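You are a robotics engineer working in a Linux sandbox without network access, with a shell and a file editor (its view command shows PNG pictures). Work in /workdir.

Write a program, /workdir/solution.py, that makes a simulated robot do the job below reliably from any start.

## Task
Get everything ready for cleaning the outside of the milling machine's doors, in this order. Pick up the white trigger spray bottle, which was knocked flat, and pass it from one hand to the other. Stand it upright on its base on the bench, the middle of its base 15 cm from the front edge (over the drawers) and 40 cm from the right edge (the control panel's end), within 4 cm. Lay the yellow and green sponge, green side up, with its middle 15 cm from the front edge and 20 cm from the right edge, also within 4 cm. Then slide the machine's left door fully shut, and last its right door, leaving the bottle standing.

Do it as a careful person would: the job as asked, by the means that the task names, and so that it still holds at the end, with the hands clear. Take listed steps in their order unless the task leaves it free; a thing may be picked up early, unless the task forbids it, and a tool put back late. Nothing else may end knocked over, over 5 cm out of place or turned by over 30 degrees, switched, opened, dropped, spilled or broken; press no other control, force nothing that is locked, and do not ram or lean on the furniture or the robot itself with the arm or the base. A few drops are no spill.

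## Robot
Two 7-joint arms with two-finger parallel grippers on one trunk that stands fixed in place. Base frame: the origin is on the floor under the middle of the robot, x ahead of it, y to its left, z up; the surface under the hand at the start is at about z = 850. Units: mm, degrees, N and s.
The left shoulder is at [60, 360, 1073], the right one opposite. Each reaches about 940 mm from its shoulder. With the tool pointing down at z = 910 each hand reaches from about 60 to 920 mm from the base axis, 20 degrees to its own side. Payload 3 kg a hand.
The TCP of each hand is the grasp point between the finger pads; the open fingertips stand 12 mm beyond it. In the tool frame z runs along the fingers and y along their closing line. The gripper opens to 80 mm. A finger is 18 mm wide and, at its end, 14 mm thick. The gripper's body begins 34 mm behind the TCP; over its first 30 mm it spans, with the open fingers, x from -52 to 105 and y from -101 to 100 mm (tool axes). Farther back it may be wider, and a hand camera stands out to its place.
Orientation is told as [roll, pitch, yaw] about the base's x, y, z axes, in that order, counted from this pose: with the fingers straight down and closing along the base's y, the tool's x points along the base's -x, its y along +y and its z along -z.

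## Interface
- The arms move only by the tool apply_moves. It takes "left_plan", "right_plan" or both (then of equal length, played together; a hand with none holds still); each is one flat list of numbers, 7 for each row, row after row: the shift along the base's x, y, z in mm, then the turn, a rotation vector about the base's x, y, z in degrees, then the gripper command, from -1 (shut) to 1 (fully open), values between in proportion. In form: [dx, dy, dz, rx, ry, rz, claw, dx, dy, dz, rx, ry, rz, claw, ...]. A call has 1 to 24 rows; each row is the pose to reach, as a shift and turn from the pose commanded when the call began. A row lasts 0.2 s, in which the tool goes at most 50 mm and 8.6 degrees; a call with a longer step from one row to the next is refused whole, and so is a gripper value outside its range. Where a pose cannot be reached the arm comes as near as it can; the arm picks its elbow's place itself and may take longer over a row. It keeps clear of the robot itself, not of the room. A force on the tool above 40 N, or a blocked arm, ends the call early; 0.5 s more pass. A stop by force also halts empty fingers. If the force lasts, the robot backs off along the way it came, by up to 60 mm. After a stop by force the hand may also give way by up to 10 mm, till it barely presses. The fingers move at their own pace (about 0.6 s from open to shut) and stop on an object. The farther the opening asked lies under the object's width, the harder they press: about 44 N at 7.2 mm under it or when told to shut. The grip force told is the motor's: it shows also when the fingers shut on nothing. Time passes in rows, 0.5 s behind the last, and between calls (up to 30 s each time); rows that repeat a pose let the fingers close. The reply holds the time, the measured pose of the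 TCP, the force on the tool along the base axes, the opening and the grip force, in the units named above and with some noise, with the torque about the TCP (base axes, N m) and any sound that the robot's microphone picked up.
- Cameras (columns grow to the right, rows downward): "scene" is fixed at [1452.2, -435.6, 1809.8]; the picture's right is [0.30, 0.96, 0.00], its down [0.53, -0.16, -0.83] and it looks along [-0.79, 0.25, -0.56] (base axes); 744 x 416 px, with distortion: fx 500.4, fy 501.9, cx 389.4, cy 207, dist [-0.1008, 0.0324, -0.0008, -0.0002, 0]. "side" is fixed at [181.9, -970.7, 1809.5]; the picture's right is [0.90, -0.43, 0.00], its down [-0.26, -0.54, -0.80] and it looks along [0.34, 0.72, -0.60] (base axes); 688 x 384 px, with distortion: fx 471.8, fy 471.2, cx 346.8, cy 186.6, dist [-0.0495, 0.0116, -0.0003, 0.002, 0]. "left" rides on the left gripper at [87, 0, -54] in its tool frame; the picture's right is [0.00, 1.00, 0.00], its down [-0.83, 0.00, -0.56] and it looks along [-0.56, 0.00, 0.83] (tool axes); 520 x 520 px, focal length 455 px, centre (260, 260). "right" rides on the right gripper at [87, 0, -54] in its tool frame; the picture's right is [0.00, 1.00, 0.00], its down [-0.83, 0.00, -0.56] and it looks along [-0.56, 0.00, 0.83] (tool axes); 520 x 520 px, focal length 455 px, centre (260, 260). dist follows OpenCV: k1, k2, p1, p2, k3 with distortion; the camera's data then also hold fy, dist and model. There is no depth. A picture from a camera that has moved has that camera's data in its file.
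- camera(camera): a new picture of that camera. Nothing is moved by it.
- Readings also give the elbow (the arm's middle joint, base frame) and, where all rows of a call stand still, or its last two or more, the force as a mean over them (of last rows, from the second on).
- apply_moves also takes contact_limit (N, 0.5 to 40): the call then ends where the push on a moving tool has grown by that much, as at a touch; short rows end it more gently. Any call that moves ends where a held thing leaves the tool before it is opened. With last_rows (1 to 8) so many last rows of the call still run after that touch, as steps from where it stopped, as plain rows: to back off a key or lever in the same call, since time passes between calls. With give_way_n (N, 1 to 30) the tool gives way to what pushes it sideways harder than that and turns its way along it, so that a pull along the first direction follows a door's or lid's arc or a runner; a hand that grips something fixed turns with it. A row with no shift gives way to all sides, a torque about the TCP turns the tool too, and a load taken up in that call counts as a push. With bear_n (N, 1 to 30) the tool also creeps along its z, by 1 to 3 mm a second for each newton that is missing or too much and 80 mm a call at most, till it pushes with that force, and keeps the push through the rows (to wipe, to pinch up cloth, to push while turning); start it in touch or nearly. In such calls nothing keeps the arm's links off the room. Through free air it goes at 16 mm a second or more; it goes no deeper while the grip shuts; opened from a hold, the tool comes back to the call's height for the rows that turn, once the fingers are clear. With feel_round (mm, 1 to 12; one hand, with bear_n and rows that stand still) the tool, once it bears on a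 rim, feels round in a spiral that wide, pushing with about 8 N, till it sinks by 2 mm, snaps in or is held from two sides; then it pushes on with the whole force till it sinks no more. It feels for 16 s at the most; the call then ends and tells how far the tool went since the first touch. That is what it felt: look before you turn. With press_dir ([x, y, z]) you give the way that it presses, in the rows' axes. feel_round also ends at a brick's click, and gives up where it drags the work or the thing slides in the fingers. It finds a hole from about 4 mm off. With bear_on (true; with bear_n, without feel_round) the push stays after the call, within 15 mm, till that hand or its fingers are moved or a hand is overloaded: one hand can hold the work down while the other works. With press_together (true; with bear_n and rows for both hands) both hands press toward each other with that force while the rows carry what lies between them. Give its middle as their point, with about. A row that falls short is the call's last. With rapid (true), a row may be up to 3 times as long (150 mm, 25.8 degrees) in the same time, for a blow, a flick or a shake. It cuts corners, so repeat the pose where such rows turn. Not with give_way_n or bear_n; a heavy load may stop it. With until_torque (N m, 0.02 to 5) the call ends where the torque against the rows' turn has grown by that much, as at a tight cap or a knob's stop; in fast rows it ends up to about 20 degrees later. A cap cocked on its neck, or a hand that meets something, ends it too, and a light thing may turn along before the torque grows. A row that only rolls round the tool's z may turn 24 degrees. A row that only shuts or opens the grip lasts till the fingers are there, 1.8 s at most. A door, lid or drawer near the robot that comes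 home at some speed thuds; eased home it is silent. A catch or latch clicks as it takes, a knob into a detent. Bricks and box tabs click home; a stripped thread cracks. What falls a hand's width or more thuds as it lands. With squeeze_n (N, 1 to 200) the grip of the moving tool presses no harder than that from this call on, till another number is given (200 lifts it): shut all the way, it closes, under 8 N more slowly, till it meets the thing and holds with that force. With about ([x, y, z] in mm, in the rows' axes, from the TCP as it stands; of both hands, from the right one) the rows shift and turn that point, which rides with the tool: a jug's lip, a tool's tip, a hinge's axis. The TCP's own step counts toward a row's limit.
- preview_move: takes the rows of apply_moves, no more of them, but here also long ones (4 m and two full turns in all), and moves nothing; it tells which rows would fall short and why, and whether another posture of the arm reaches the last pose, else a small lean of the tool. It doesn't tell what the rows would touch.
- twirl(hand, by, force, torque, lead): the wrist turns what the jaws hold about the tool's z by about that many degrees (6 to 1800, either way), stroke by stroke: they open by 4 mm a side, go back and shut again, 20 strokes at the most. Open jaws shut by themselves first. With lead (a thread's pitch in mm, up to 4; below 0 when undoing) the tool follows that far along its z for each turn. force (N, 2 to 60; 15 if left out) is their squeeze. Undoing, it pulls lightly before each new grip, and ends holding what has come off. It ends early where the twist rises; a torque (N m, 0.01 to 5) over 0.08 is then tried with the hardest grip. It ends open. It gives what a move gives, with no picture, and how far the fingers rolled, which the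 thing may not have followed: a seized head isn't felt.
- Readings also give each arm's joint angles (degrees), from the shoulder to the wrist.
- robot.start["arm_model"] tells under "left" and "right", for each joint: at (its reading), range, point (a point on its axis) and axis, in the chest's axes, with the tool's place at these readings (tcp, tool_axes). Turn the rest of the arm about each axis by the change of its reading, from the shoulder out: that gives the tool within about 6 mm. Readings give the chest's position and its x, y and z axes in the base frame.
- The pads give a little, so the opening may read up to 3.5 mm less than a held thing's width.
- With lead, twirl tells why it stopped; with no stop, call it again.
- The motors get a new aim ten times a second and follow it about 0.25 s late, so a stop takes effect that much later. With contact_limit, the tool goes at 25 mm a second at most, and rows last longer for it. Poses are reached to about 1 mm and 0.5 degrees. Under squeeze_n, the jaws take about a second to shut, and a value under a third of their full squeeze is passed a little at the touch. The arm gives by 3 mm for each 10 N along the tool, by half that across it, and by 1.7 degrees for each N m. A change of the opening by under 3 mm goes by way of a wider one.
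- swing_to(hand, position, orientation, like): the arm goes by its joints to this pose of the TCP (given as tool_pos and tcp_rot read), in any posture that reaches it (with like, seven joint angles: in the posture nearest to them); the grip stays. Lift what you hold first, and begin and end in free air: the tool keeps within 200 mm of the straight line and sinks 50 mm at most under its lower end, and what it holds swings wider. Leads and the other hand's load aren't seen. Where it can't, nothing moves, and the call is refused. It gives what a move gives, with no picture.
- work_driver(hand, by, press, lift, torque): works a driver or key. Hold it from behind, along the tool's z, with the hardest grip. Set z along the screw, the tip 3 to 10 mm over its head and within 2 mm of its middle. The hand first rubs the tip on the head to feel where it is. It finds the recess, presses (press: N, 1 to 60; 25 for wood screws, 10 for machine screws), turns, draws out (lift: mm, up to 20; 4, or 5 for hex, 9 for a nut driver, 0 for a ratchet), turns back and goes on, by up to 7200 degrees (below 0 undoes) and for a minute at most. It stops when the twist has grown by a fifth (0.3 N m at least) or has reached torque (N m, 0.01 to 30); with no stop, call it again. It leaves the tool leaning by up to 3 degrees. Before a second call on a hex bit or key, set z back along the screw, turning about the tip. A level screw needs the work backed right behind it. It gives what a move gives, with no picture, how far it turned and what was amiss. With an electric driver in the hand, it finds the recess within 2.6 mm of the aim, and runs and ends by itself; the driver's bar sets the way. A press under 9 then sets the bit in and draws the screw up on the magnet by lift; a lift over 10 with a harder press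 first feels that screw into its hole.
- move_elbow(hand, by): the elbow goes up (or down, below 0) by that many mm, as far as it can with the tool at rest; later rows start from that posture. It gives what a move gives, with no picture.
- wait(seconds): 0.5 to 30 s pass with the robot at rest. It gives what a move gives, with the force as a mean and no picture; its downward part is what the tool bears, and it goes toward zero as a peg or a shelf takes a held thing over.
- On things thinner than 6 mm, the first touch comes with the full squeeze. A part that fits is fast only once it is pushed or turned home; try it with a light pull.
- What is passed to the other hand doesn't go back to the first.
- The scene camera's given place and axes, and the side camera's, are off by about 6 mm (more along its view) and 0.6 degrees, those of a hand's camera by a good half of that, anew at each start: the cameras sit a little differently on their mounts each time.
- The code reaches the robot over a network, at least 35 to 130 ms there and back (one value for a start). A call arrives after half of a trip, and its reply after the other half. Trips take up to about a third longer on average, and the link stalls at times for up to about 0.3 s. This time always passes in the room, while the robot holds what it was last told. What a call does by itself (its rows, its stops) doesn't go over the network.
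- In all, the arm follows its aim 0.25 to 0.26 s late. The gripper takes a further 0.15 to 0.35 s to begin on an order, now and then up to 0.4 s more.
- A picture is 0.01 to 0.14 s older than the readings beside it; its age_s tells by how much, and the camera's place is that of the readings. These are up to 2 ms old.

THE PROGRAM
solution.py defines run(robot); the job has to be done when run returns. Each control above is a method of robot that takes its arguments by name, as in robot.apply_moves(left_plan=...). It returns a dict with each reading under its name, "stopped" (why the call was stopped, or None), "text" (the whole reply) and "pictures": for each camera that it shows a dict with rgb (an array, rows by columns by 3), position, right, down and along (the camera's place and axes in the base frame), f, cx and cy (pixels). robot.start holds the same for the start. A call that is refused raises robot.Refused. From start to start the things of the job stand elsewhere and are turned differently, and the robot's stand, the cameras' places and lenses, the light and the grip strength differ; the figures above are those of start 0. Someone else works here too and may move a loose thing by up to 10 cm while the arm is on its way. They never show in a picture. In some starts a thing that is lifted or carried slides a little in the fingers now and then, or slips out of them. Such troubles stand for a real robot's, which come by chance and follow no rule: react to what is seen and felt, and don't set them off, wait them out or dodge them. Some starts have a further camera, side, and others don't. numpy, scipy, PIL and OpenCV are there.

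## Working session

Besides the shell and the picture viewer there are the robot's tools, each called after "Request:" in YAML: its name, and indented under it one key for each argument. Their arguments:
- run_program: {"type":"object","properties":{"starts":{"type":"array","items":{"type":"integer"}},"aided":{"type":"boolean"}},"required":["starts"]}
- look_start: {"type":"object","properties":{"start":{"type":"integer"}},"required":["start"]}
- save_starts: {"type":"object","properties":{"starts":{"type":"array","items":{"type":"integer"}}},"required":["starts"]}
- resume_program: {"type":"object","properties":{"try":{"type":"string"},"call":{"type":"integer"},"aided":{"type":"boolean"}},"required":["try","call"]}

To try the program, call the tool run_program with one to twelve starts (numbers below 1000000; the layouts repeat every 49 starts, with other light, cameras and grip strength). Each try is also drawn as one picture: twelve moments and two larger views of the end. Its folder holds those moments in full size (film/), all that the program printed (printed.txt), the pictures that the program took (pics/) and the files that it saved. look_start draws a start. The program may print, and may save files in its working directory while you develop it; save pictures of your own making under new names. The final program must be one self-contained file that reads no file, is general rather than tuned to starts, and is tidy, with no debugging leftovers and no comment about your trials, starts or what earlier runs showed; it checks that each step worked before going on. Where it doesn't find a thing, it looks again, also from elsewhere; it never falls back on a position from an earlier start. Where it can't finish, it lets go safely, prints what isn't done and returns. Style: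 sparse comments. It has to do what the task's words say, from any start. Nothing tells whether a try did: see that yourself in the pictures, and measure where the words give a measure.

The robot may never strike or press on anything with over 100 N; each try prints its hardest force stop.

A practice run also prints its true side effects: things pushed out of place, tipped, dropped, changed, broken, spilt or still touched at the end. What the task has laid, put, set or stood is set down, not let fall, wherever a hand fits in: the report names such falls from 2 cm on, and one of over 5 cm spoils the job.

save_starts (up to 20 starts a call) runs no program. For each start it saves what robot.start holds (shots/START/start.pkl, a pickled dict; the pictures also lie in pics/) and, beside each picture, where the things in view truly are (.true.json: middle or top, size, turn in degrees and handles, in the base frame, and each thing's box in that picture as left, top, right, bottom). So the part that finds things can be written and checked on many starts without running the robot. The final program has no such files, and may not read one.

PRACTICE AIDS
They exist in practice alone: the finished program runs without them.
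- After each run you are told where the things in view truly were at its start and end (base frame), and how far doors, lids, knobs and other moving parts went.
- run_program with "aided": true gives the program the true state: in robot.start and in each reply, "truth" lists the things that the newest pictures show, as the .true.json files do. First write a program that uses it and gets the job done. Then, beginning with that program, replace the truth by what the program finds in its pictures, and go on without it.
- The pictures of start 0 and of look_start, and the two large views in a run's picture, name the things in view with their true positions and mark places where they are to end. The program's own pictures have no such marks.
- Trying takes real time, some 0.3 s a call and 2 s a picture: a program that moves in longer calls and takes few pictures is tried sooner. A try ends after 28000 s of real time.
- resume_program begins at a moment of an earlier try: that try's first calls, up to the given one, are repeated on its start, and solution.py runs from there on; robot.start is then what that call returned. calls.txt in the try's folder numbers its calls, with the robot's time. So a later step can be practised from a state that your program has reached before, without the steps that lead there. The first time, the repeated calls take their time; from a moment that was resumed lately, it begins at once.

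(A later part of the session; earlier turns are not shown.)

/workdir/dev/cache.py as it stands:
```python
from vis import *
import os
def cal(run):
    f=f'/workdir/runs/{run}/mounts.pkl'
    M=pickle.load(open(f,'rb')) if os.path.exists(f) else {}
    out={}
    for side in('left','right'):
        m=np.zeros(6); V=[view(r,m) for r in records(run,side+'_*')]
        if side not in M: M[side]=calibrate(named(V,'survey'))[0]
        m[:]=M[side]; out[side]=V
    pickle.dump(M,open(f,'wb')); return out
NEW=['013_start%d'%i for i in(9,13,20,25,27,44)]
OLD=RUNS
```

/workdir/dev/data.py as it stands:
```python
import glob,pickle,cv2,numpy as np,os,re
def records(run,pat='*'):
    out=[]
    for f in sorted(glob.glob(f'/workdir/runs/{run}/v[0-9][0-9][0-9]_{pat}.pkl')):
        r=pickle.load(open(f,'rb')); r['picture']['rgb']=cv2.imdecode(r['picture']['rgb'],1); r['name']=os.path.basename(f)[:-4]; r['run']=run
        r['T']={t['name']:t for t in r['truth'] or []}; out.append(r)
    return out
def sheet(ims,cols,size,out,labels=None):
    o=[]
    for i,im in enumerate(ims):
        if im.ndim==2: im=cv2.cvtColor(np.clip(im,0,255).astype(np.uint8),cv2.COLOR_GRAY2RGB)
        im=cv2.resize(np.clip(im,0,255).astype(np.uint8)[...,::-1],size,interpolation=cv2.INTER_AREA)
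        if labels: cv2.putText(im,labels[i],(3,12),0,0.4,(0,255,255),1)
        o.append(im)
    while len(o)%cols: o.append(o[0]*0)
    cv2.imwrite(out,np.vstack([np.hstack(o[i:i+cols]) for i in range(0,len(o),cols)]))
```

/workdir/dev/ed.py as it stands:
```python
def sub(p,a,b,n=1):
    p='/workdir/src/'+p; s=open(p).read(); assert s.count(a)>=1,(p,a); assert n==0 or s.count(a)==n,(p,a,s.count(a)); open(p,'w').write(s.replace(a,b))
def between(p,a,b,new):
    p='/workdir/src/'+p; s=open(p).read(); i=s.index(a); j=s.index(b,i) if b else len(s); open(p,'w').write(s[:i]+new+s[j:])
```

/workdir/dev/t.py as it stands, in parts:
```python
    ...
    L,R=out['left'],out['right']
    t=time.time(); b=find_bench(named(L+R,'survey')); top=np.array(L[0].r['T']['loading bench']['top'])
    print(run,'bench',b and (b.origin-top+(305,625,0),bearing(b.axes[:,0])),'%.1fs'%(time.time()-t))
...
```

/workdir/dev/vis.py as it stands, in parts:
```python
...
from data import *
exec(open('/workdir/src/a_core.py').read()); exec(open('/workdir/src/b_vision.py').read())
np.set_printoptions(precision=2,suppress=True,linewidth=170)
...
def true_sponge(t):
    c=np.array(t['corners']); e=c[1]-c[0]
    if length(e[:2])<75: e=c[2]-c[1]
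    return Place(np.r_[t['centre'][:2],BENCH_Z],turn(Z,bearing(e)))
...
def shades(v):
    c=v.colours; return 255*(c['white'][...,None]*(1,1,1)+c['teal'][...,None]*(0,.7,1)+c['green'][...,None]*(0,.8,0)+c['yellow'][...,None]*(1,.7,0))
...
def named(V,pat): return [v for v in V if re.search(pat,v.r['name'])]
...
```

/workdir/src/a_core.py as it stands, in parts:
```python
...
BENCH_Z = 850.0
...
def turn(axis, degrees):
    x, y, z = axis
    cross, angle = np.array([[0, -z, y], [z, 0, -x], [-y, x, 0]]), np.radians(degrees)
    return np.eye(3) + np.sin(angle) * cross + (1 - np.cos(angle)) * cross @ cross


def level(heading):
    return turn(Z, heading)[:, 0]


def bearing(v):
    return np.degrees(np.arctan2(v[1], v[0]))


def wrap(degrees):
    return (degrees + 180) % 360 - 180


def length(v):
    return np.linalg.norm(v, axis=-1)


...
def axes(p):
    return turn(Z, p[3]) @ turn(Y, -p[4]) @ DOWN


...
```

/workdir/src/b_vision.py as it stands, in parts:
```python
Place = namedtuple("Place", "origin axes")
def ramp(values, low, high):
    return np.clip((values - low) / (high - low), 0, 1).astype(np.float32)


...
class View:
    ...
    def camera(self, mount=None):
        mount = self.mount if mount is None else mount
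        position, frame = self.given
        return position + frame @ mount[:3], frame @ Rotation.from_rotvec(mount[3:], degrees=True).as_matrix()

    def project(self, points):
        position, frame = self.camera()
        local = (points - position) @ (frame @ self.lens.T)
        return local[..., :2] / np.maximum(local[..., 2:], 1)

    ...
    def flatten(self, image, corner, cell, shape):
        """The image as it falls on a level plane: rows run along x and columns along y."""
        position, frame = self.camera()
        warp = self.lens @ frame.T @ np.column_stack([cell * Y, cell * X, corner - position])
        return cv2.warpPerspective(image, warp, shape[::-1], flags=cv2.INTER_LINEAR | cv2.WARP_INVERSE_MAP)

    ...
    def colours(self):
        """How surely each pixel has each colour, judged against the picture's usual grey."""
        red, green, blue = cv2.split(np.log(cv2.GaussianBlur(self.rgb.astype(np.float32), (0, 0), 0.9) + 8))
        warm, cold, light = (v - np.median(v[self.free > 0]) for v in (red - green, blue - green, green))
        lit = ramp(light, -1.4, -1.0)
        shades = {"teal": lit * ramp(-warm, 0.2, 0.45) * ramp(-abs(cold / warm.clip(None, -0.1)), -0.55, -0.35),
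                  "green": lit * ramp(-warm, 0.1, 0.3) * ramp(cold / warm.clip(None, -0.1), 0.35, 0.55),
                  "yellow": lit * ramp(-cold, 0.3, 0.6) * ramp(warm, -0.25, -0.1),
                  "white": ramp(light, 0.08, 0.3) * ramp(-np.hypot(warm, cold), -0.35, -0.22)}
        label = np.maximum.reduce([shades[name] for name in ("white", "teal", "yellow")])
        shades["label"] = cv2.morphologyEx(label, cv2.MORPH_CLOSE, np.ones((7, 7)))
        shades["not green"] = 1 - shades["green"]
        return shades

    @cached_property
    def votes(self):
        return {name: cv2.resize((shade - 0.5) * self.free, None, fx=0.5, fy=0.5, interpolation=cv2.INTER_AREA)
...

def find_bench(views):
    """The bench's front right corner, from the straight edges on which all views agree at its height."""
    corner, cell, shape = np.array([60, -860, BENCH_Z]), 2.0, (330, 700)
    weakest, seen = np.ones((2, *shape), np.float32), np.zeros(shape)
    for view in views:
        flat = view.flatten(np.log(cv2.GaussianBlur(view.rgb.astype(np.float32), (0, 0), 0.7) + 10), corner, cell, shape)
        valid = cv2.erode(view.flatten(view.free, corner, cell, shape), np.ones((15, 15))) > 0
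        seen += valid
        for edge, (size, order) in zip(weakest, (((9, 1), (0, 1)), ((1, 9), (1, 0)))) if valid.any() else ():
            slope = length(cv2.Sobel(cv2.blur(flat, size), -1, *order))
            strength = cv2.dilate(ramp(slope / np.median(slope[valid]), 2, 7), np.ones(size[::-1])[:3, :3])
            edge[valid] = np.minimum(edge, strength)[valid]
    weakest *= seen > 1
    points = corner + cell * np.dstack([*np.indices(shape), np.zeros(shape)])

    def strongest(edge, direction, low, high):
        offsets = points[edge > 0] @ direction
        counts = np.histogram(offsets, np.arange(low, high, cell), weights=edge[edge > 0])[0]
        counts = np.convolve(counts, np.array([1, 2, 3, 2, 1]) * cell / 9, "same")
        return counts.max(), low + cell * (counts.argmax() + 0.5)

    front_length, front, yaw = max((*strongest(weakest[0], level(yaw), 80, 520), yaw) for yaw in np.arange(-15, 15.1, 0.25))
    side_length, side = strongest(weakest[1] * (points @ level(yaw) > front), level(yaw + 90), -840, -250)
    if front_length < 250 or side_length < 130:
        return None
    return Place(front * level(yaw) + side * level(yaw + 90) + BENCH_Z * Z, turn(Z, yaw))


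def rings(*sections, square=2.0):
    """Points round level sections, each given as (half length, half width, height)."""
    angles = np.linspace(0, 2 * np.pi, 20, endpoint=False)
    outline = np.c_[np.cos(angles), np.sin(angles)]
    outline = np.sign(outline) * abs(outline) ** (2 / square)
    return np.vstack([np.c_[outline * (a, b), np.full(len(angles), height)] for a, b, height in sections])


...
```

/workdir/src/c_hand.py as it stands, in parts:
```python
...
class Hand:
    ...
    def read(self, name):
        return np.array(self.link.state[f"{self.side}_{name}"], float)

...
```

View /workdir/dev/m1.png

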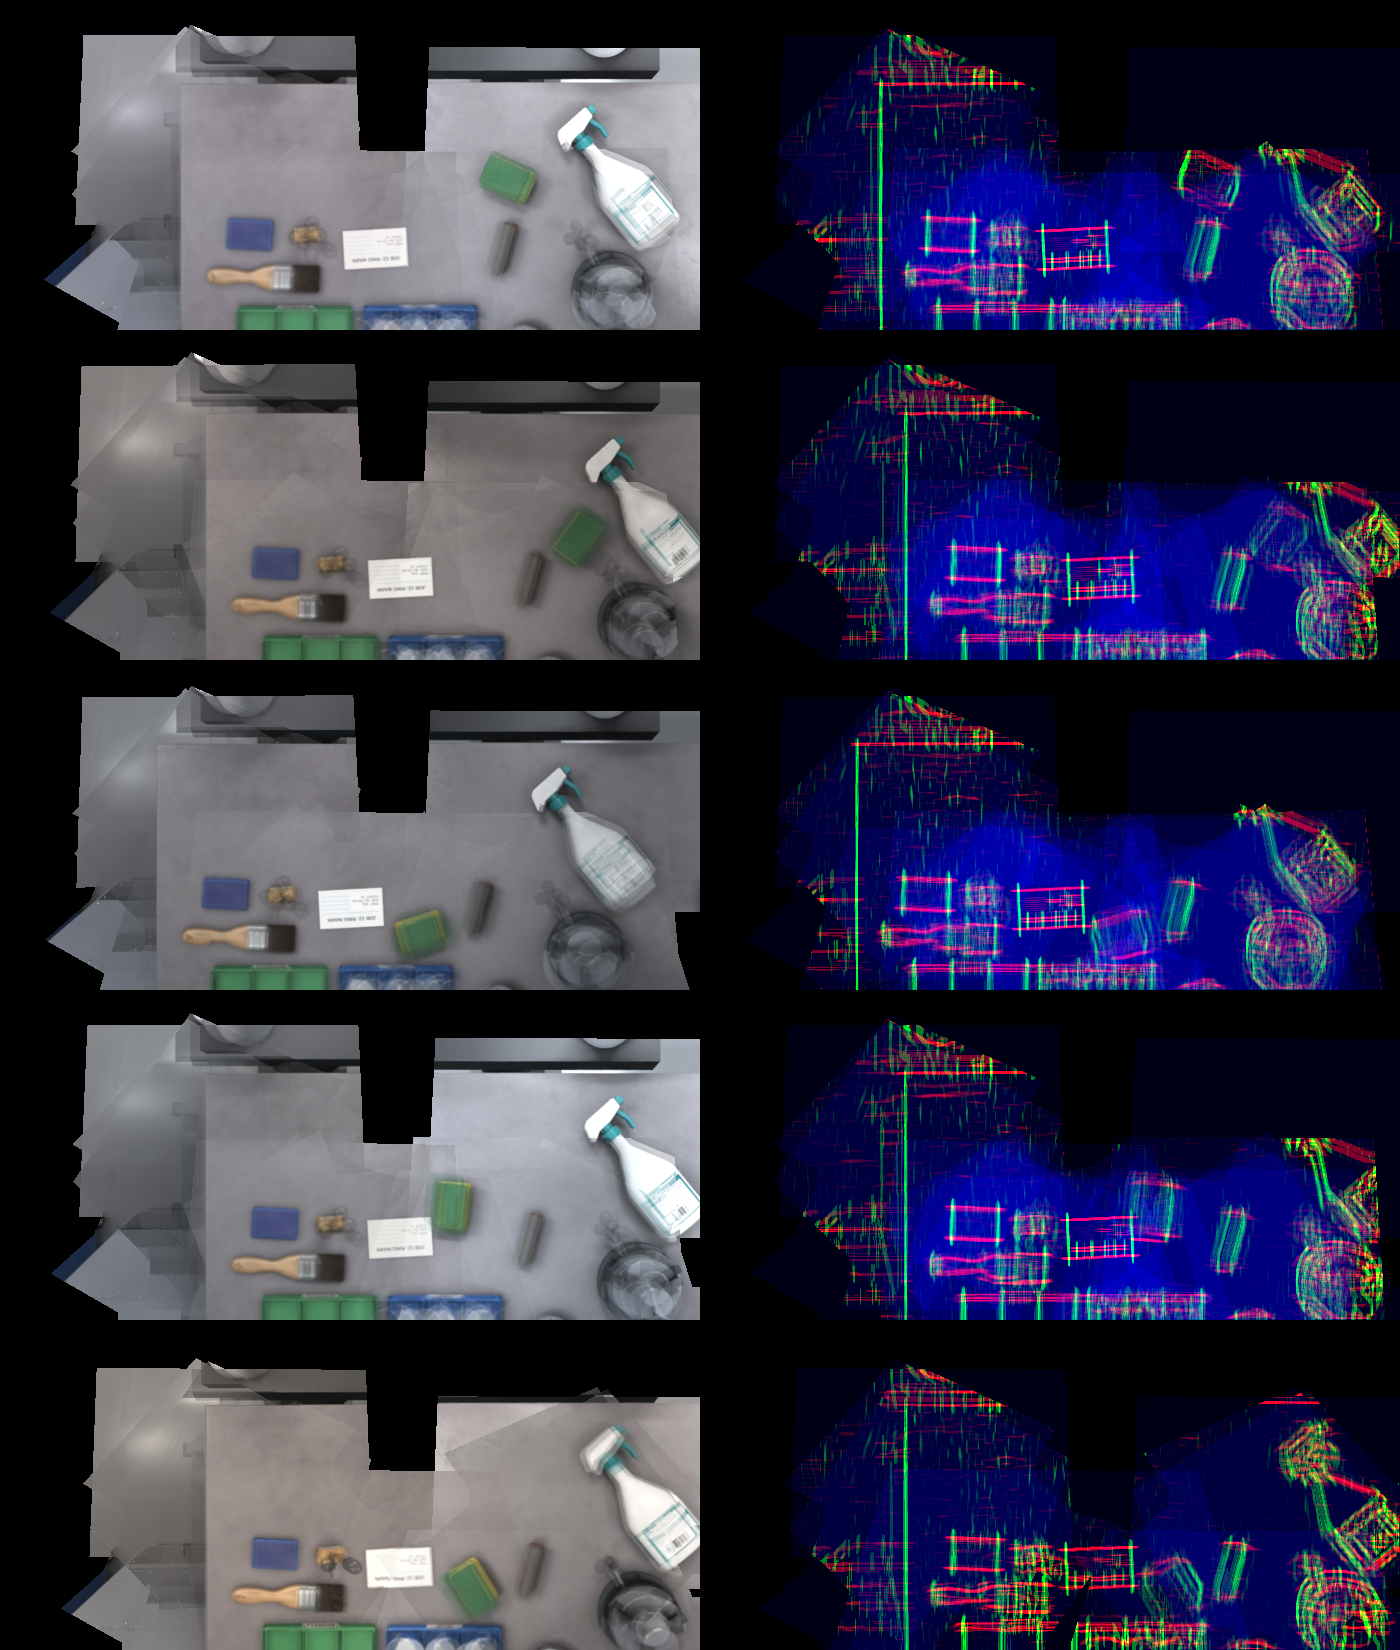

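```bash
cd /workdir/dev && cat > p.py <<'E'
from ed import *
between('b_vision.py','def find_bench','def rings','''def find_bench(views):
    """The bench's front right corner, from the straight edges on which the views agree at its height."""
    corner, cell, shape = np.array([60, -860, BENCH_Z]), 2.0, (330, 450)
    edges, seen = np.zeros((2, *shape)), np.zeros(shape)
    for view in views:
        flat = view.flatten(np.log(cv2.GaussianBlur(view.rgb.astype(np.float32), (0, 0), 0.7) + 10), corner, cell, shape)
        valid = cv2.erode(view.flatten(view.free, corner, cell, shape), np.ones((15, 15))) > 0
        seen += valid
        for edge, across in zip(edges, np.array([(0, 1), (1, 0)])) if valid.any() else ():
            slope = length(cv2.Sobel(cv2.blur(flat, 15 - 14 * across), -1, *across))
            ridge = ramp((slope - cv2.blur(slope, 1 + 10 * across)) / np.median(slope[valid]), 0.7, 3)
            edge += valid * cv2.dilate(ridge, np.ones(1 + 2 * across[::-1]))
    edges = (edges / np.maximum(seen, 1) * (seen > 1)) ** 2
    points = corner + cell * np.dstack([*np.indices(shape), np.zeros(shape)])

    def lines(edge, direction, offsets):
        counts = np.histogram(points[edge > 0] @ direction, np.append(offsets, offsets[-1] + cell) - cell / 2, weights=edge[edge > 0])[0]
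        return np.convolve(counts, np.array([1, 2, 1]) * cell / 4, "same")

    sides, fronts, yaws = np.arange(-840, -250, cell), np.arange(80, 520, cell), np.arange(-15, 15.1, 0.25)
    side_lines = np.array([lines(edges[1], level(yaw + 90), sides) for yaw in yaws])
    best = np.unravel_index(side_lines.argmax(), side_lines.shape)
    yaw, side = yaws[best[0]], sides[best[1]]
    inward = points @ level(yaw + 90) - side
    parts = [lines(edges[0] * (abs(inward - middle) < 40), level(yaw), fronts) for middle in (45, 125, 205)]
    front_lines = np.min(parts, axis=0) + np.mean(parts, axis=0)
    if side_lines.max() < 180 or front_lines.max() < 60:
        return None
    inmost = fronts[front_lines > 0.75 * front_lines.max()].max()
    front = fronts[np.argmax(front_lines * (fronts > inmost - 8))]
    return Place(front * level(yaw) + side * level(yaw + 90) + BENCH_Z * Z, turn(Z, yaw))


''')
E
python3 p.py; cat > s2.py <<'E'
from cache import *
import inspect
src=open('/workdir/src/b_vision.py').read(); s=src[src.index('def find_bench'):src.index('def rings')].replace("    if side_lines.max()","    print('  ',int(side_lines.max()),int(np.sort(side_lines[best[0]][abs(sides-side)>10])[-1]),int(front_lines.max()),int(front_lines[abs(fronts-fronts[front_lines.argmax()])>8].max()),end=' ')\n    if side_lines.max()"); exec(s)
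for run in NEW+OLD:
    C=cal(run); V=named(C['left']+C['right'],'survey'); top=np.array(V[0].r['T']['loading bench']['top'])
    for W in (named(C['right'],'survey'),named(C['right'],'survey')[-3:]):
        t=time.time(); b=find_bench(W); print(run,b and (b.origin-top+(305,625,0),bearing(b.axes[:,0]).round(2)),end='')
    print()
E
python3 s2.py
cat > s1.py <<'E'
from vis import *
ims=[];lab=[]
for i in (13,20,25,27,44):
    R=records('013_start%d'%i,'*handle')
    for r in R: ims.append(r['picture']['rgb']); lab.append('%d '%i+r['name'])
sheet(ims,6,(300,300),'m1.png',lab)
E
python3 s1.py
```

```text
   452 159 158 43 013_start9 (array([-4.,  2.,  0.]), np.float64(0.0))   430 114 158 43 013_start9 (array([-4.,  2.,  0.]), np.float64(0.0))
   452 158 159 47 013_start13 (array([-4.,  4.,  0.]), np.float64(0.0))   422 102 159 47 013_start13 (array([-4.,  4.,  0.]), np.float64(0.0))
   496 192 158 50 013_start20 (array([-2.,  0.,  0.]), np.float64(0.0))   476 171 158 50 013_start20 (array([-2.,  0.,  0.]), np.float64(0.0))
   511 152 156 45 013_start25 (array([-4.,  2.,  0.]), np.float64(0.0))   495 114 156 45 013_start25 (array([-4.,  2.,  0.]), np.float64(0.0))
   495 167 157 39 013_start27 (array([-2.,  2.,  0.]), np.float64(0.0))   477 138 157 42 013_start27 (array([-2.,  2.,  0.]), np.float64(0.0))
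   500 134 153 38 013_start44 (array([-5.96,  1.02,  0.  ]), np.float64(-0.25))   501 123 153 41 013_start44 (array([-5.96,  1.02,  0.  ]), np.float64(-0.25))
   433 167 132 40 010_start11 (array([-6.39,  0.8 ,  0.  ]), np.float64(-0.25))   335 160 132 37 010_start11 (array([-5.59, -0.81,  0.  ]), np.float64(0.25))
   434 177 78 41 012_start2 (array([-6.,  2.,  0.]), np.float64(0.0))   278 168 80 41 012_start2 (array([-7.19,  4.03,  0.  ]), np.float64(-0.5))
   501 166 99 50 012_start21 (array([-4.,  4.,  0.]), np.float64(0.0))   500 174 99 50 012_start21 (array([-4.,  4.,  0.]), np.float64(0.0))
   502 169 98 53 012_start29 (array([-4.,  0.,  0.]), np.float64(0.0))   502 180 98 53 012_start29 (array([-4.,  0.,  0.]), np.float64(0.0))
   477 161 80 39 012_start38 (array([-0.03, -1.  ,  0.  ]), np.float64(0.25))   494 146 77 40 012_start38 (array([-0.,  2.,  0.]), np.float64(0.0))
   445 178 157 35 012_start48 (array([-4.03, -0.8 ,  0.  ]), np.float64(0.25))   445 182 157 35 012_start48 (array([-4.03, -0.8 ,  0.  ]), np.float64(0.25))
```

View /workdir/dev/m1.png

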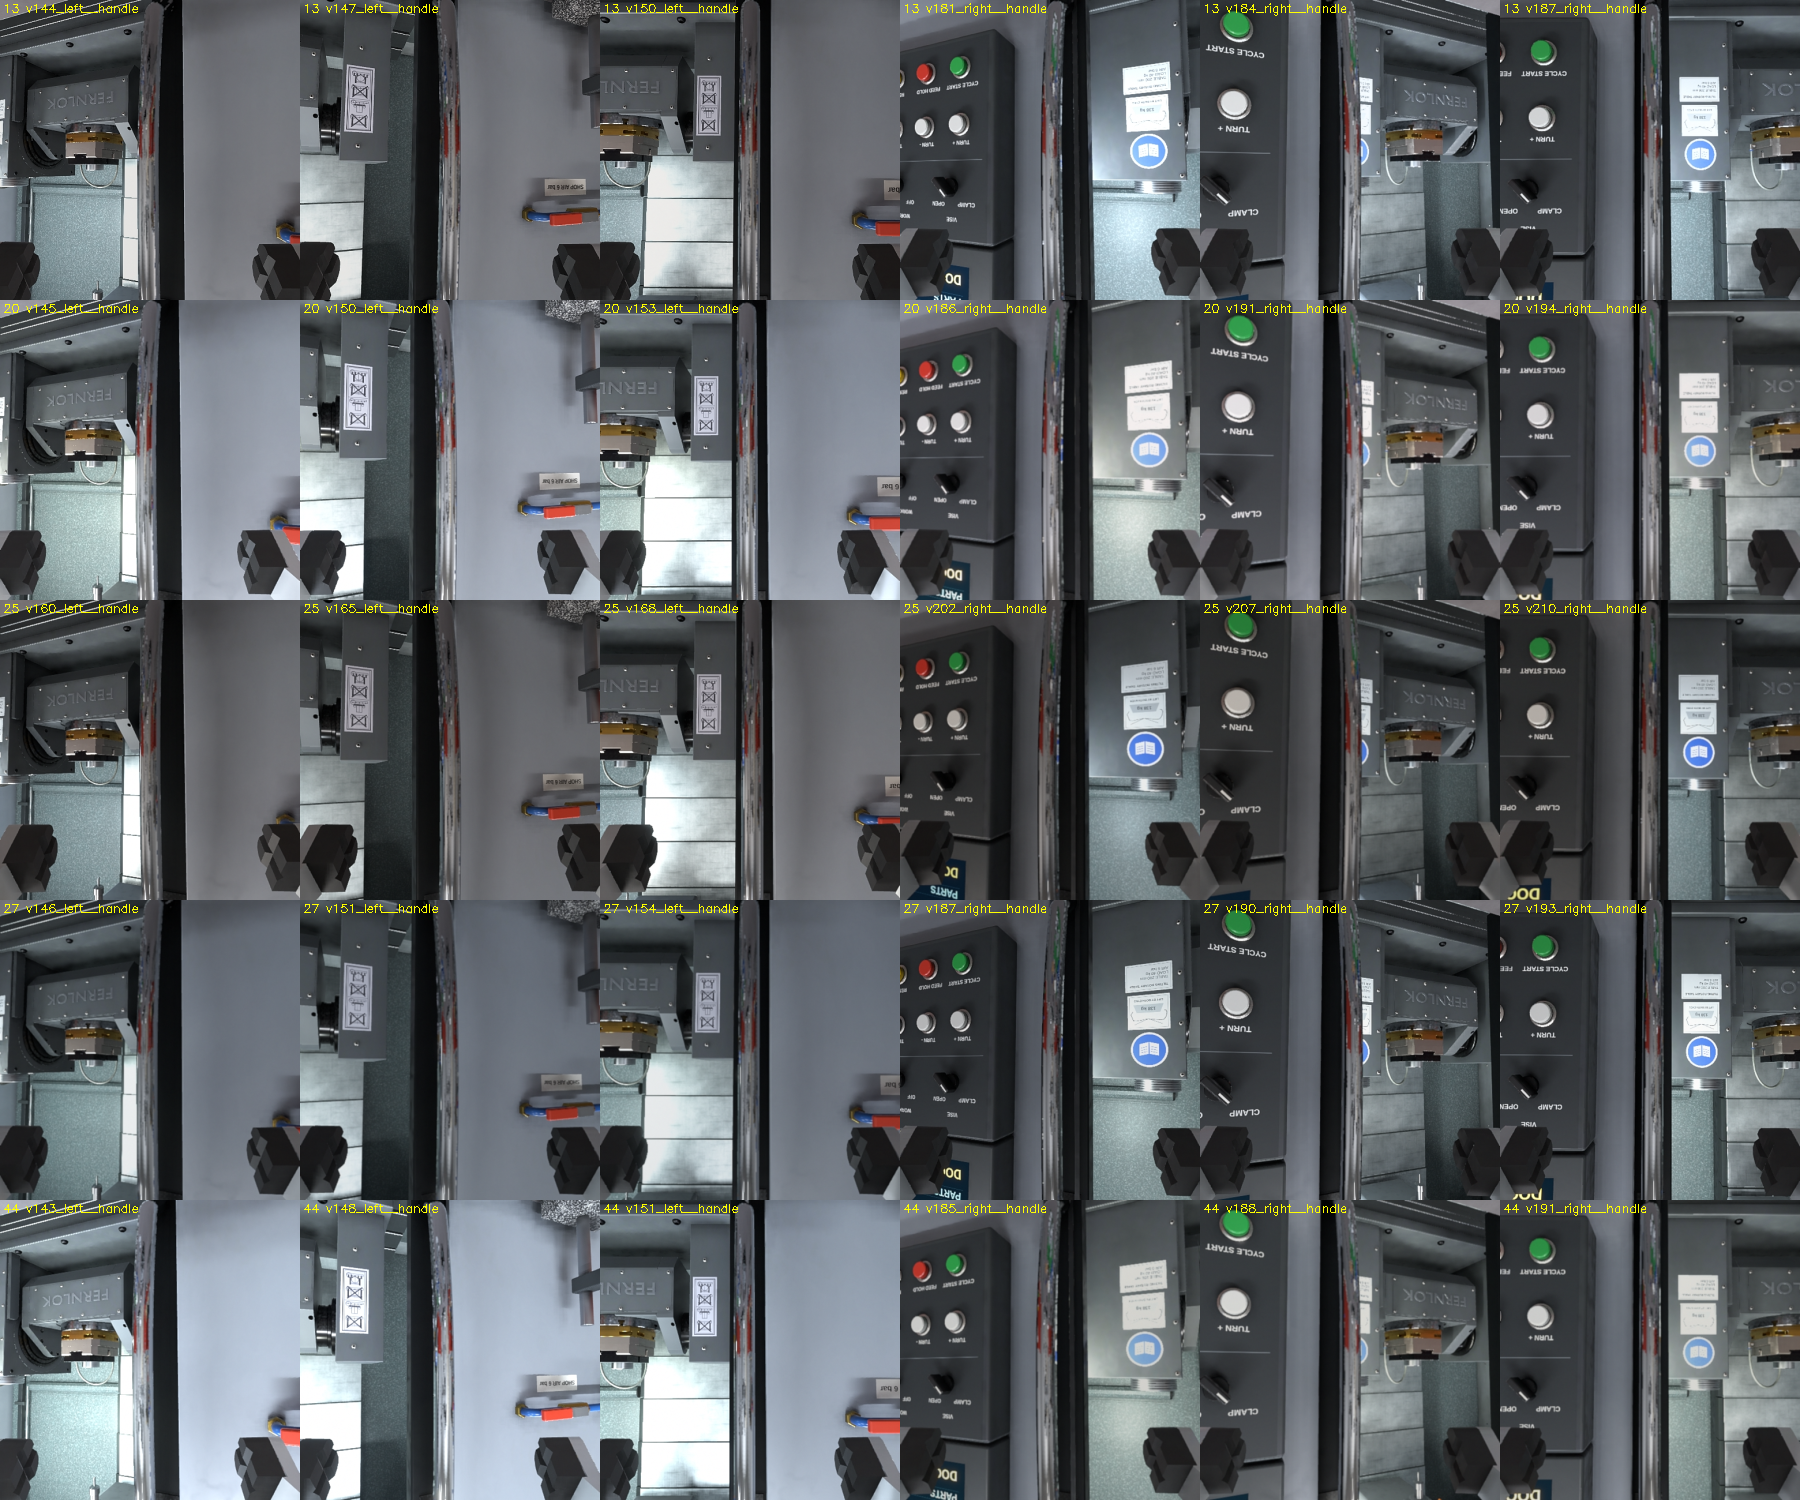

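```bash
cd /workdir/dev && cat > s1.py <<'E'
from cache import *
ims=[];lab=[]
def strip(v,c,half=60):
    pos=v.camera()[0]; d=(c-pos[:2]); d/=length(d); n=np.array([-d[1],d[0]])
    s=np.arange(-half,half,.5); z=np.arange(1330,950,-1.)
    P=np.zeros((len(z),len(s),3)); P[...,:2]=c+s[:,None]*n; P[...,2]=z[:,None]
    px=v.project(P).astype(np.float32); im=cv2.remap(v.rgb,px[...,0],px[...,1],cv2.INTER_LINEAR)
    im=(255*(im/255.)**.6).astype(np.uint8)
    for k in(-14,14): im[:25,int((k+half)*2)]=(255,255,0); im[-25:,int((k+half)*2)]=(255,255,0)
    return im
for run in NEW[1:4]:
    C=cal(run)
    for side in C:
        V=named(C[side],'handle')+named(C[side],'shut')[:1]; c=np.array(V[0].r['T'][side+' sliding door']['handles'][0]); print(c,[v.camera()[0].round() for v in V])
        ims+=[strip(v,c[:2]) for v in V]
sheet(ims,8,(240,380),'m1.png')
print(V[0].r['T'][side+' sliding door'])
E
python3 s1.py
```

```text
[ 928.  314. 1160.] [array([ 602.,  447., 1161.]), array([ 605.,  183., 1165.]), array([ 577.,  315., 1162.]), array([ 737.,  324., 1124.])]
[ 928. -454. 1160.] [array([ 598., -322., 1165.]), array([ 597., -586., 1165.]), array([ 572., -456., 1164.]), array([ 732., -435., 1121.])]
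[ 878.  363. 1160.] [array([ 543.,  505., 1164.]), array([ 540.,  234., 1163.]), array([ 515.,  366., 1164.]), array([ 668.,  367., 1138.])]
[ 878. -404. 1160.] [array([ 545., -270., 1164.]), array([ 545., -542., 1165.]), array([ 521., -403., 1163.]), array([ 670., -392., 1137.])]
[ 878.  414. 1160.] [array([ 547.,  547., 1168.]), array([ 549.,  280., 1169.]), array([ 527.,  410., 1166.]), array([ 674.,  398., 1141.])]
[ 878. -354. 1160.] [array([ 544., -219., 1169.]), array([ 543., -493., 1169.]), array([ 518., -354., 1163.]), array([ 666., -355., 1140.])]
{'name': 'right sliding door', 'centre': [969.0, -526.0, 1372.0], 'handles': [[878.0, -354.0, 1160.0]], 'moves': 'slides', 'axis': [0.0, -1.0, 0.0], 'now': 353.0, 'shut_open': [0.0, 353.0]}
```

View /workdir/dev/m1.png

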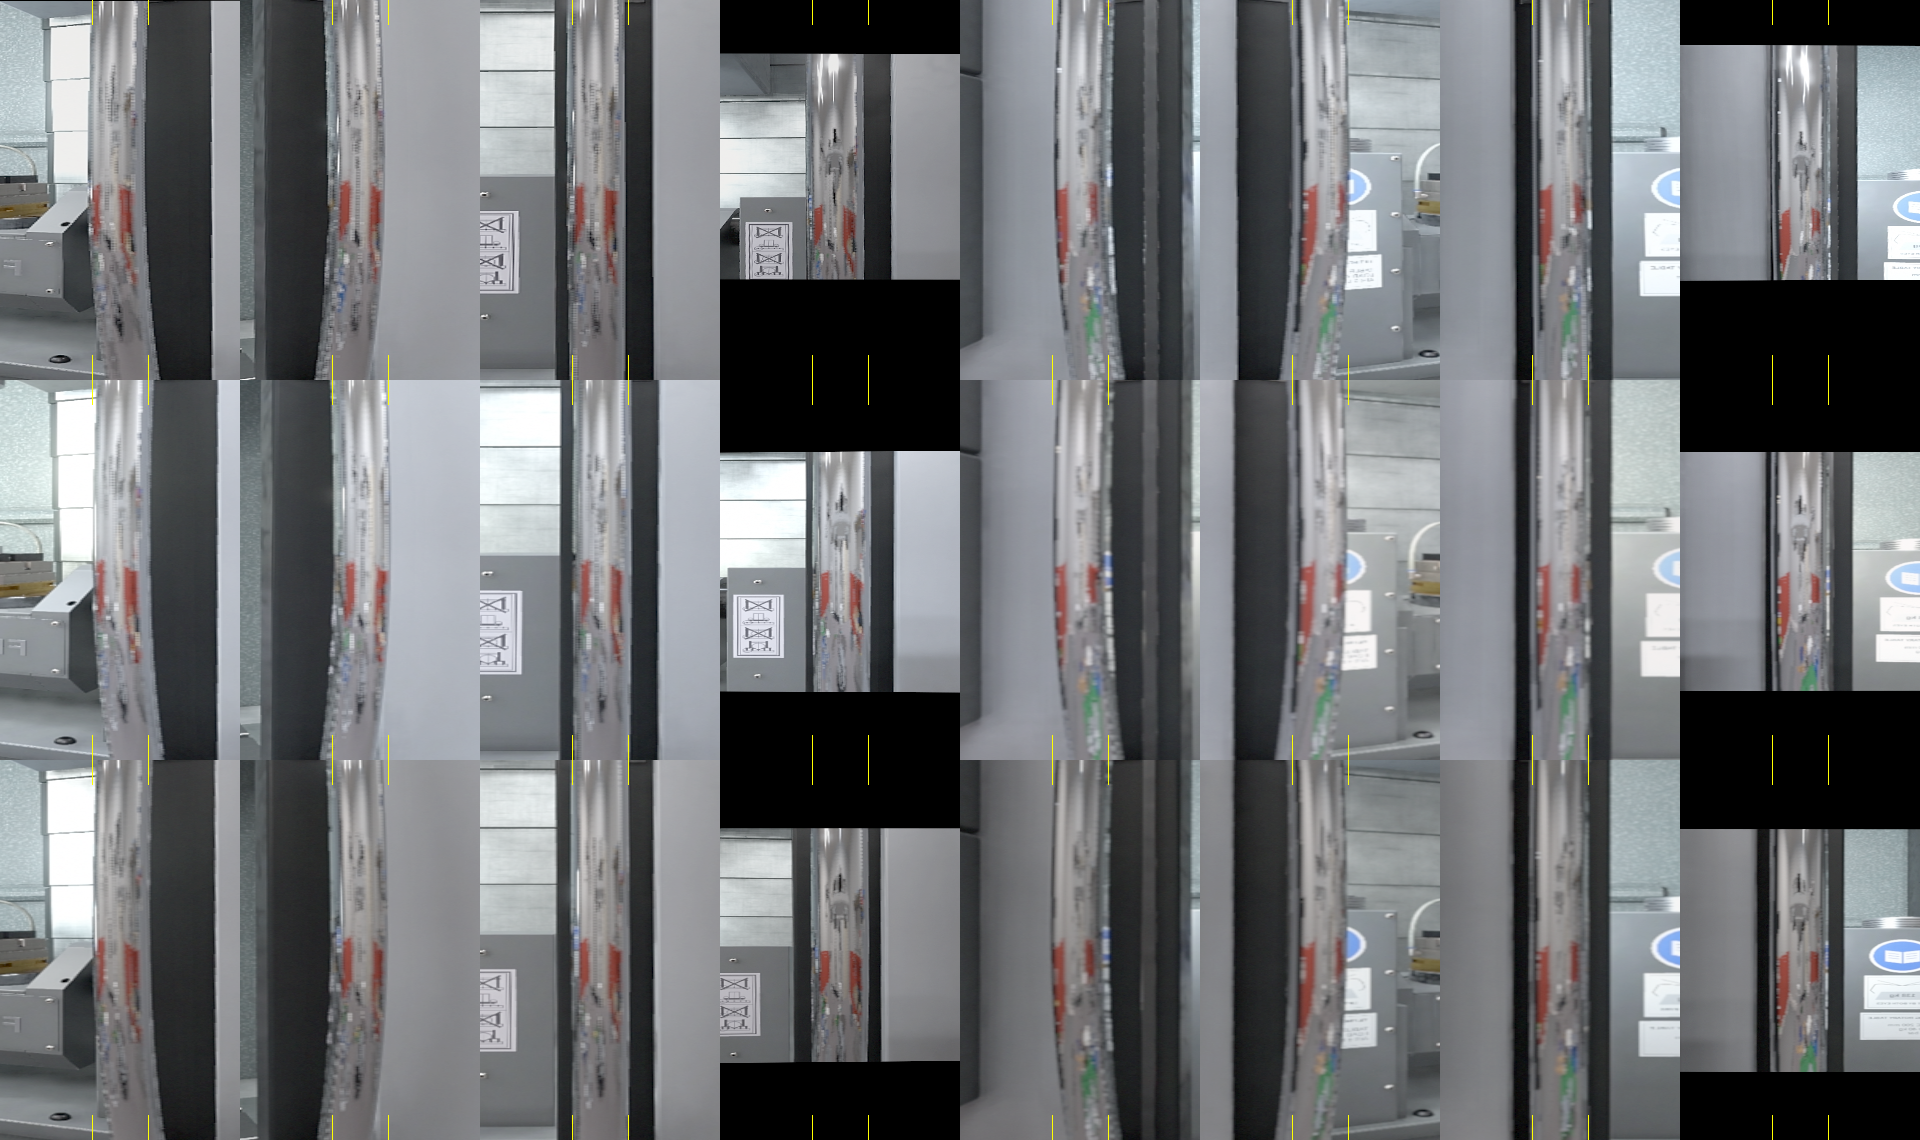

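```bash
cd /workdir/dev && cat > h.py <<'E'
from cache import *
def bar_scores(view, points):
    position = view.camera()[0]
    ahead = bearing(view.camera()[1][:, 2])
    turns, heights = np.radians(np.arange(-30, 30, 0.125)), np.arange(BENCH_Z + 200, BENCH_Z + 400, 1.0)
    distances = length(points - position[:2])
    ring = position[:2] + np.median(distances) * np.c_[np.cos(turns + np.radians(ahead)), np.sin(turns + np.radians(ahead))]
    pixels = view.project(np.dstack([*np.broadcast_arrays(ring[:, 0], ring[:, 1], heights[:, None])])).astype(np.float32)
    strip = cv2.remap(np.log(cv2.GaussianBlur(view.rgb.astype(np.float32), (0, 0), 0.8) + 25), pixels, None, cv2.INTER_LINEAR, borderMode=cv2.BORDER_REPLICATE)
    valid = cv2.remap(view.free, pixels, None, cv2.INTER_NEAREST)
    slope = np.gradient(cv2.blur(strip, (1, 5)), axis=1)
    busy = ramp(length(slope - cv2.blur(slope, (1, 41))), 0.008, 0.03)
    busy = (busy * valid).sum(0) / np.maximum(valid.sum(0), 80)
    light = np.median(strip[..., 1], axis=0)
    dark = ramp(np.percentile(light, 60) - light, 0.2, 0.6)
    towards = np.radians(wrap(bearing((points - position[:2]).T) - ahead))
    def mean(profile, low, high):
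        return np.mean([np.interp(towards + offset / distances, turns, profile, 0, 0) for offset in np.linspace(low, high, 8)], axis=0)
    inside = np.minimum(mean(busy, -13, 0), mean(busy, 0, 13)) - 0.5*mean(dark,-8,8)
    sides = [mean(dark,15*s,23*s) - mean(busy, 16 * s, 24 * s) for s in (-1, 1)]
    return inside + 0.3 * np.maximum(*sides) + 0.15*np.minimum(*sides),busy,dark
ims=[]
for run in NEW[1:]+OLD:
    C=cal(run)
    for side in C:
        V=named(C[side],'handle')
        if not V: continue
        c=np.array(V[0].r['T'][side+' sliding door']['handles'][0][:2])
        g=np.mgrid[-100:101:2,-150:151:2].reshape(2,-1).T; P=c+g
        S=[bar_scores(v,P) for v in V]; s=np.mean([x[0] for x in S],0)+np.min([x[0] for x in S],0); i=s.argmax()
        far=(abs(g[:,1]-g[i,1])>25)|(abs(g[:,0]-g[i,0])>40)
        W=named(C[side],'shut')[:1]; s2=s+bar_scores(W[0],P)[0] if W else s
        print(run,side,len(V),g[i],'%.2f %.2f'%(s[i],s[far].max()),np.array([x[0][i] for x in S]),g[s2.argmax()])
        if len(ims)<8: 
            for x in S: 
                im=np.zeros((120,480,3),np.uint8); im[(119-x[1]*119).astype(int),np.arange(480)]=(255,255,0); im[(119-x[2]*119).astype(int),np.arange(480)]=(0,155,255); ims.append(im)
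sheet(ims,3,(480,120),'m1.png')
E
python3 h.py
```

```text
013_start13 left 3 [ 2 -4] 1.77 0.81 [0.84 0.93 1.  ] [-2 -2]
013_start13 right 3 [2 2] 1.66 0.78 [0.83 0.8  0.96] [2 2]
013_start20 left 3 [0 0] 1.70 0.81 [0.8  0.9  0.97] [0 0]
013_start20 right 3 [6 2] 1.65 0.73 [0.8  0.84 0.92] [6 2]
013_start25 left 3 [ 4 -2] 1.75 0.78 [0.83 0.93 0.99] [ 4 -2]
013_start25 right 3 [2 0] 1.60 0.73 [0.81 0.76 0.98] [4 0]
013_start27 left 3 [-2 -2] 1.63 0.76 [0.76 0.93 0.93] [ 2 -2]
013_start27 right 3 [4 2] 1.64 0.76 [0.81 0.79 0.96] [4 2]
013_start44 left 3 [4 0] 1.61 0.79 [0.74 0.91 0.96] [0 0]
013_start44 right 3 [2 0] 1.55 0.69 [0.77 0.74 0.92] [2 0]
010_start11 left 3 [2 0] 1.65 0.79 [0.79 0.88 0.92] [6 0]
010_start11 right 3 [6 2] 1.63 0.76 [0.81 0.79 0.92] [6 2]
012_start2 left 3 [6 0] 1.64 0.77 [0.77 0.91 0.95] [4 0]
012_start2 right 3 [4 2] 1.66 0.78 [0.82 0.8  0.94] [4 2]
012_start21 left 3 [ 0 -2] 1.72 0.81 [0.82 0.92 0.98] [ 0 -2]
012_start21 right 3 [0 2] 1.63 0.85 [0.86 0.77 0.97] [6 4]
012_start29 left 3 [ 4 -2] 1.75 0.80 [0.84 0.89 0.99] [0 0]
012_start29 right 3 [0 0] 1.63 0.77 [0.85 0.77 0.97] [0 0]
012_start38 left 3 [2 2] 1.57 0.72 [0.73 0.83 0.94] [6 0]
012_start38 right 3 [2 2] 1.66 0.78 [0.87 0.79 0.93] [2 2]
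012_start48 left 3 [ 0 -2] 1.66 0.74 [0.8  0.84 0.95] [ 2 -2]
012_start48 right 3 [4 2] 1.72 0.82 [0.85 0.84 0.94] [4 2]
```

View /workdir/dev/m1.png

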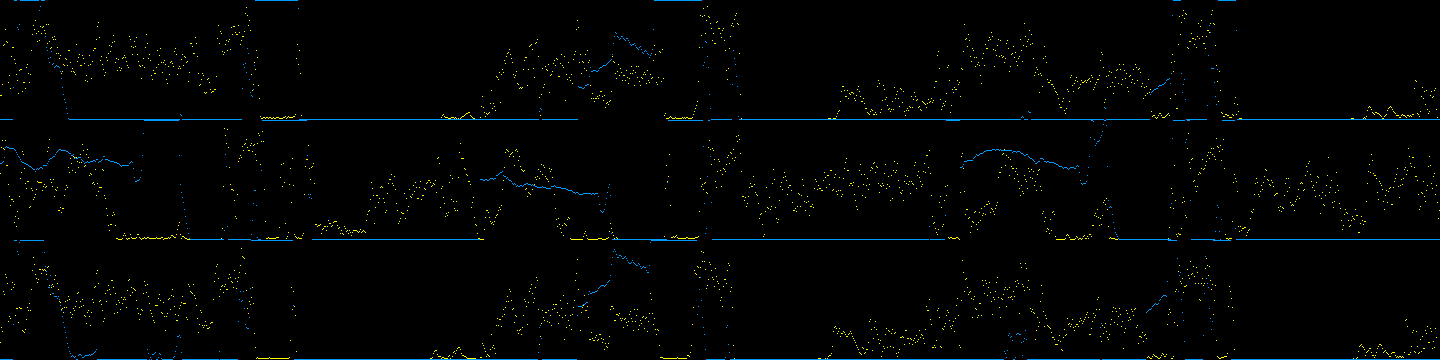

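```bash
cd /workdir/dev && cat > p.py <<'E'
from ed import *
sub('b_vision.py','''        shades["not green"] = 1 - shades["green"]
''','''        shades["not green"] = 1 - shades["green"]
        rough = cv2.blur(np.hypot(*np.gradient(light)), (5, 5))
        bare = ramp(light, -0.9, -0.6) * ramp(-np.hypot(warm, cold), -0.3, -0.18) * ramp(-rough, -0.04, -0.022)
        shades["clear"] = np.maximum.reduce([bare, shades["green"], shades["yellow"]])
''')
sub('b_vision.py','''def rings(''','''def find_clutter(views, around):
    """The points over the bench round a place through which no view sees the bare bench or the sponge."""
    points = np.r_[around[:2], BENCH_Z] + np.mgrid[-150:151:5, -150:151:5, 14:100:6].reshape(3, -1).T
    clear, seen = np.zeros(len(points)), np.zeros(len(points))
    for view in views:
        column, row = np.round(view.project(points)).astype(int).T
        inside = (np.minimum(row, column) >= 0) & (row < view.free.shape[0]) & (column < view.free.shape[1])
        seen[inside] += view.free[row[inside], column[inside]]
        clear[inside] += (view.free * view.colours["clear"])[row[inside], column[inside]]
    return points[(seen > 1) & (clear < 0.7)]


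def rings(''')
sub('b_vision.py','''def find_clutter(''','''def handle_scores(view, points):
    """How much a view shows an upright bar at each point: busy with reflections, before a dark stile."""
    position, frame = view.camera()
    ahead, distances = bearing(frame[:, 2]), length(points - position[:2])
    turns, heights = np.arange(-30, 30, 0.125), BENCH_Z + np.arange(200, 400)
    ring = position[:2] + np.median(distances) * np.array([level(ahead + t)[:2] for t in turns])
    pixels = view.project(np.dstack(np.broadcast_arrays(*ring.T, heights[:, None]))).astype(np.float32)
    image = np.log(cv2.GaussianBlur(view.rgb.astype(np.float32), (0, 0), 0.8) + 25)
    strip = cv2.remap(image, pixels, None, cv2.INTER_LINEAR, borderMode=cv2.BORDER_REPLICATE)
    valid = cv2.remap(view.free, pixels, None, cv2.INTER_NEAREST)
    slope = np.gradient(cv2.blur(strip, (1, 5)), axis=1)
    busy = (ramp(length(slope - cv2.blur(slope, (1, 41))), 0.008, 0.03) * valid).sum(0) / np.maximum(valid.sum(0), 80)
    light = np.median(strip[..., 1], axis=0)
    dark = ramp(np.percentile(light, 60) - light, 0.2, 0.6)
    toward = wrap(bearing((points - position[:2]).T) - ahead)

    def mean(profile, low, high):
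        offsets = np.linspace(low, high, 8)[:, None]
        return np.interp(toward + np.degrees(offsets / distances), turns, profile, 0, 0).mean(0)

    bar = np.minimum(mean(busy, -13, 0), mean(busy, 0, 13)) - 0.5 * mean(dark, -8, 8)
    sides = [mean(dark, 15 * s, 23 * s) - mean(busy, 16 * s, 24 * s) for s in (-1, 1)]
    return bar + 0.3 * np.maximum(*sides) + 0.15 * np.minimum(*sides)


def find_handle(views, around, span):
    points = around[:2] + np.mgrid[-80:81:2, -span:span + 1:2].reshape(2, -1).T
    scores = np.array([handle_scores(view, points) for view in views])
    total = scores.mean(0) + scores.min(0)
    return points[total > total.max() - 0.05].mean(0) if total.max() > 1.1 else None


def find_clutter(''')
E
python3 p.py; cat > s1.py <<'E'
from cache import *
ims=[]
for run in NEW[:1]+NEW[3:]:
    C=cal(run); V=named(C['left']+C['right'],'survey'); ts=true_sponge(V[0].r['T'].get('sponge') or V[2].r['T']['sponge'])
    H=named(C['right'],'hover')[:1]
    t=time.time(); P=find_clutter(V+H,ts.origin); print(time.time()-t,len(P))
    h=np.zeros((61,61)); i=np.round((P[:,:2]-ts.origin[:2]+150)/5).astype(int); np.maximum.at(h,(i[:,0],i[:,1]),P[:,2]-850)
    im=cv2.applyColorMap((h*2.6).astype(np.uint8),cv2.COLORMAP_TURBO)[...,::-1]; im=cv2.resize(im,(305,305),interpolation=cv2.INTER_NEAREST).copy()
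    c=(np.array([[45,30,0],[45,-30,0],[-45,-30,0],[-45,30,0]])@ts.axes.T)[:,1::-1]+152; cv2.polylines(im,[c.astype(np.int32)],True,(255,255,255),1)
    v=V[2] if run[-2:] not in('27','44') else V[6]
    ims+=[im,v.flatten(v.rgb,ts.origin-(152,152,-30),1.0,(305,305)),255*v.colours['clear'],H[0].rgb,255*H[0].colours['clear']]
sheet(ims,5,(305,305),'m1.png')
E
python3 s1.py
```

```text
0.5432555675506592 3746
0.7471756935119629 3324
0.7357697486877441 5015
0.7464389801025391 32
```

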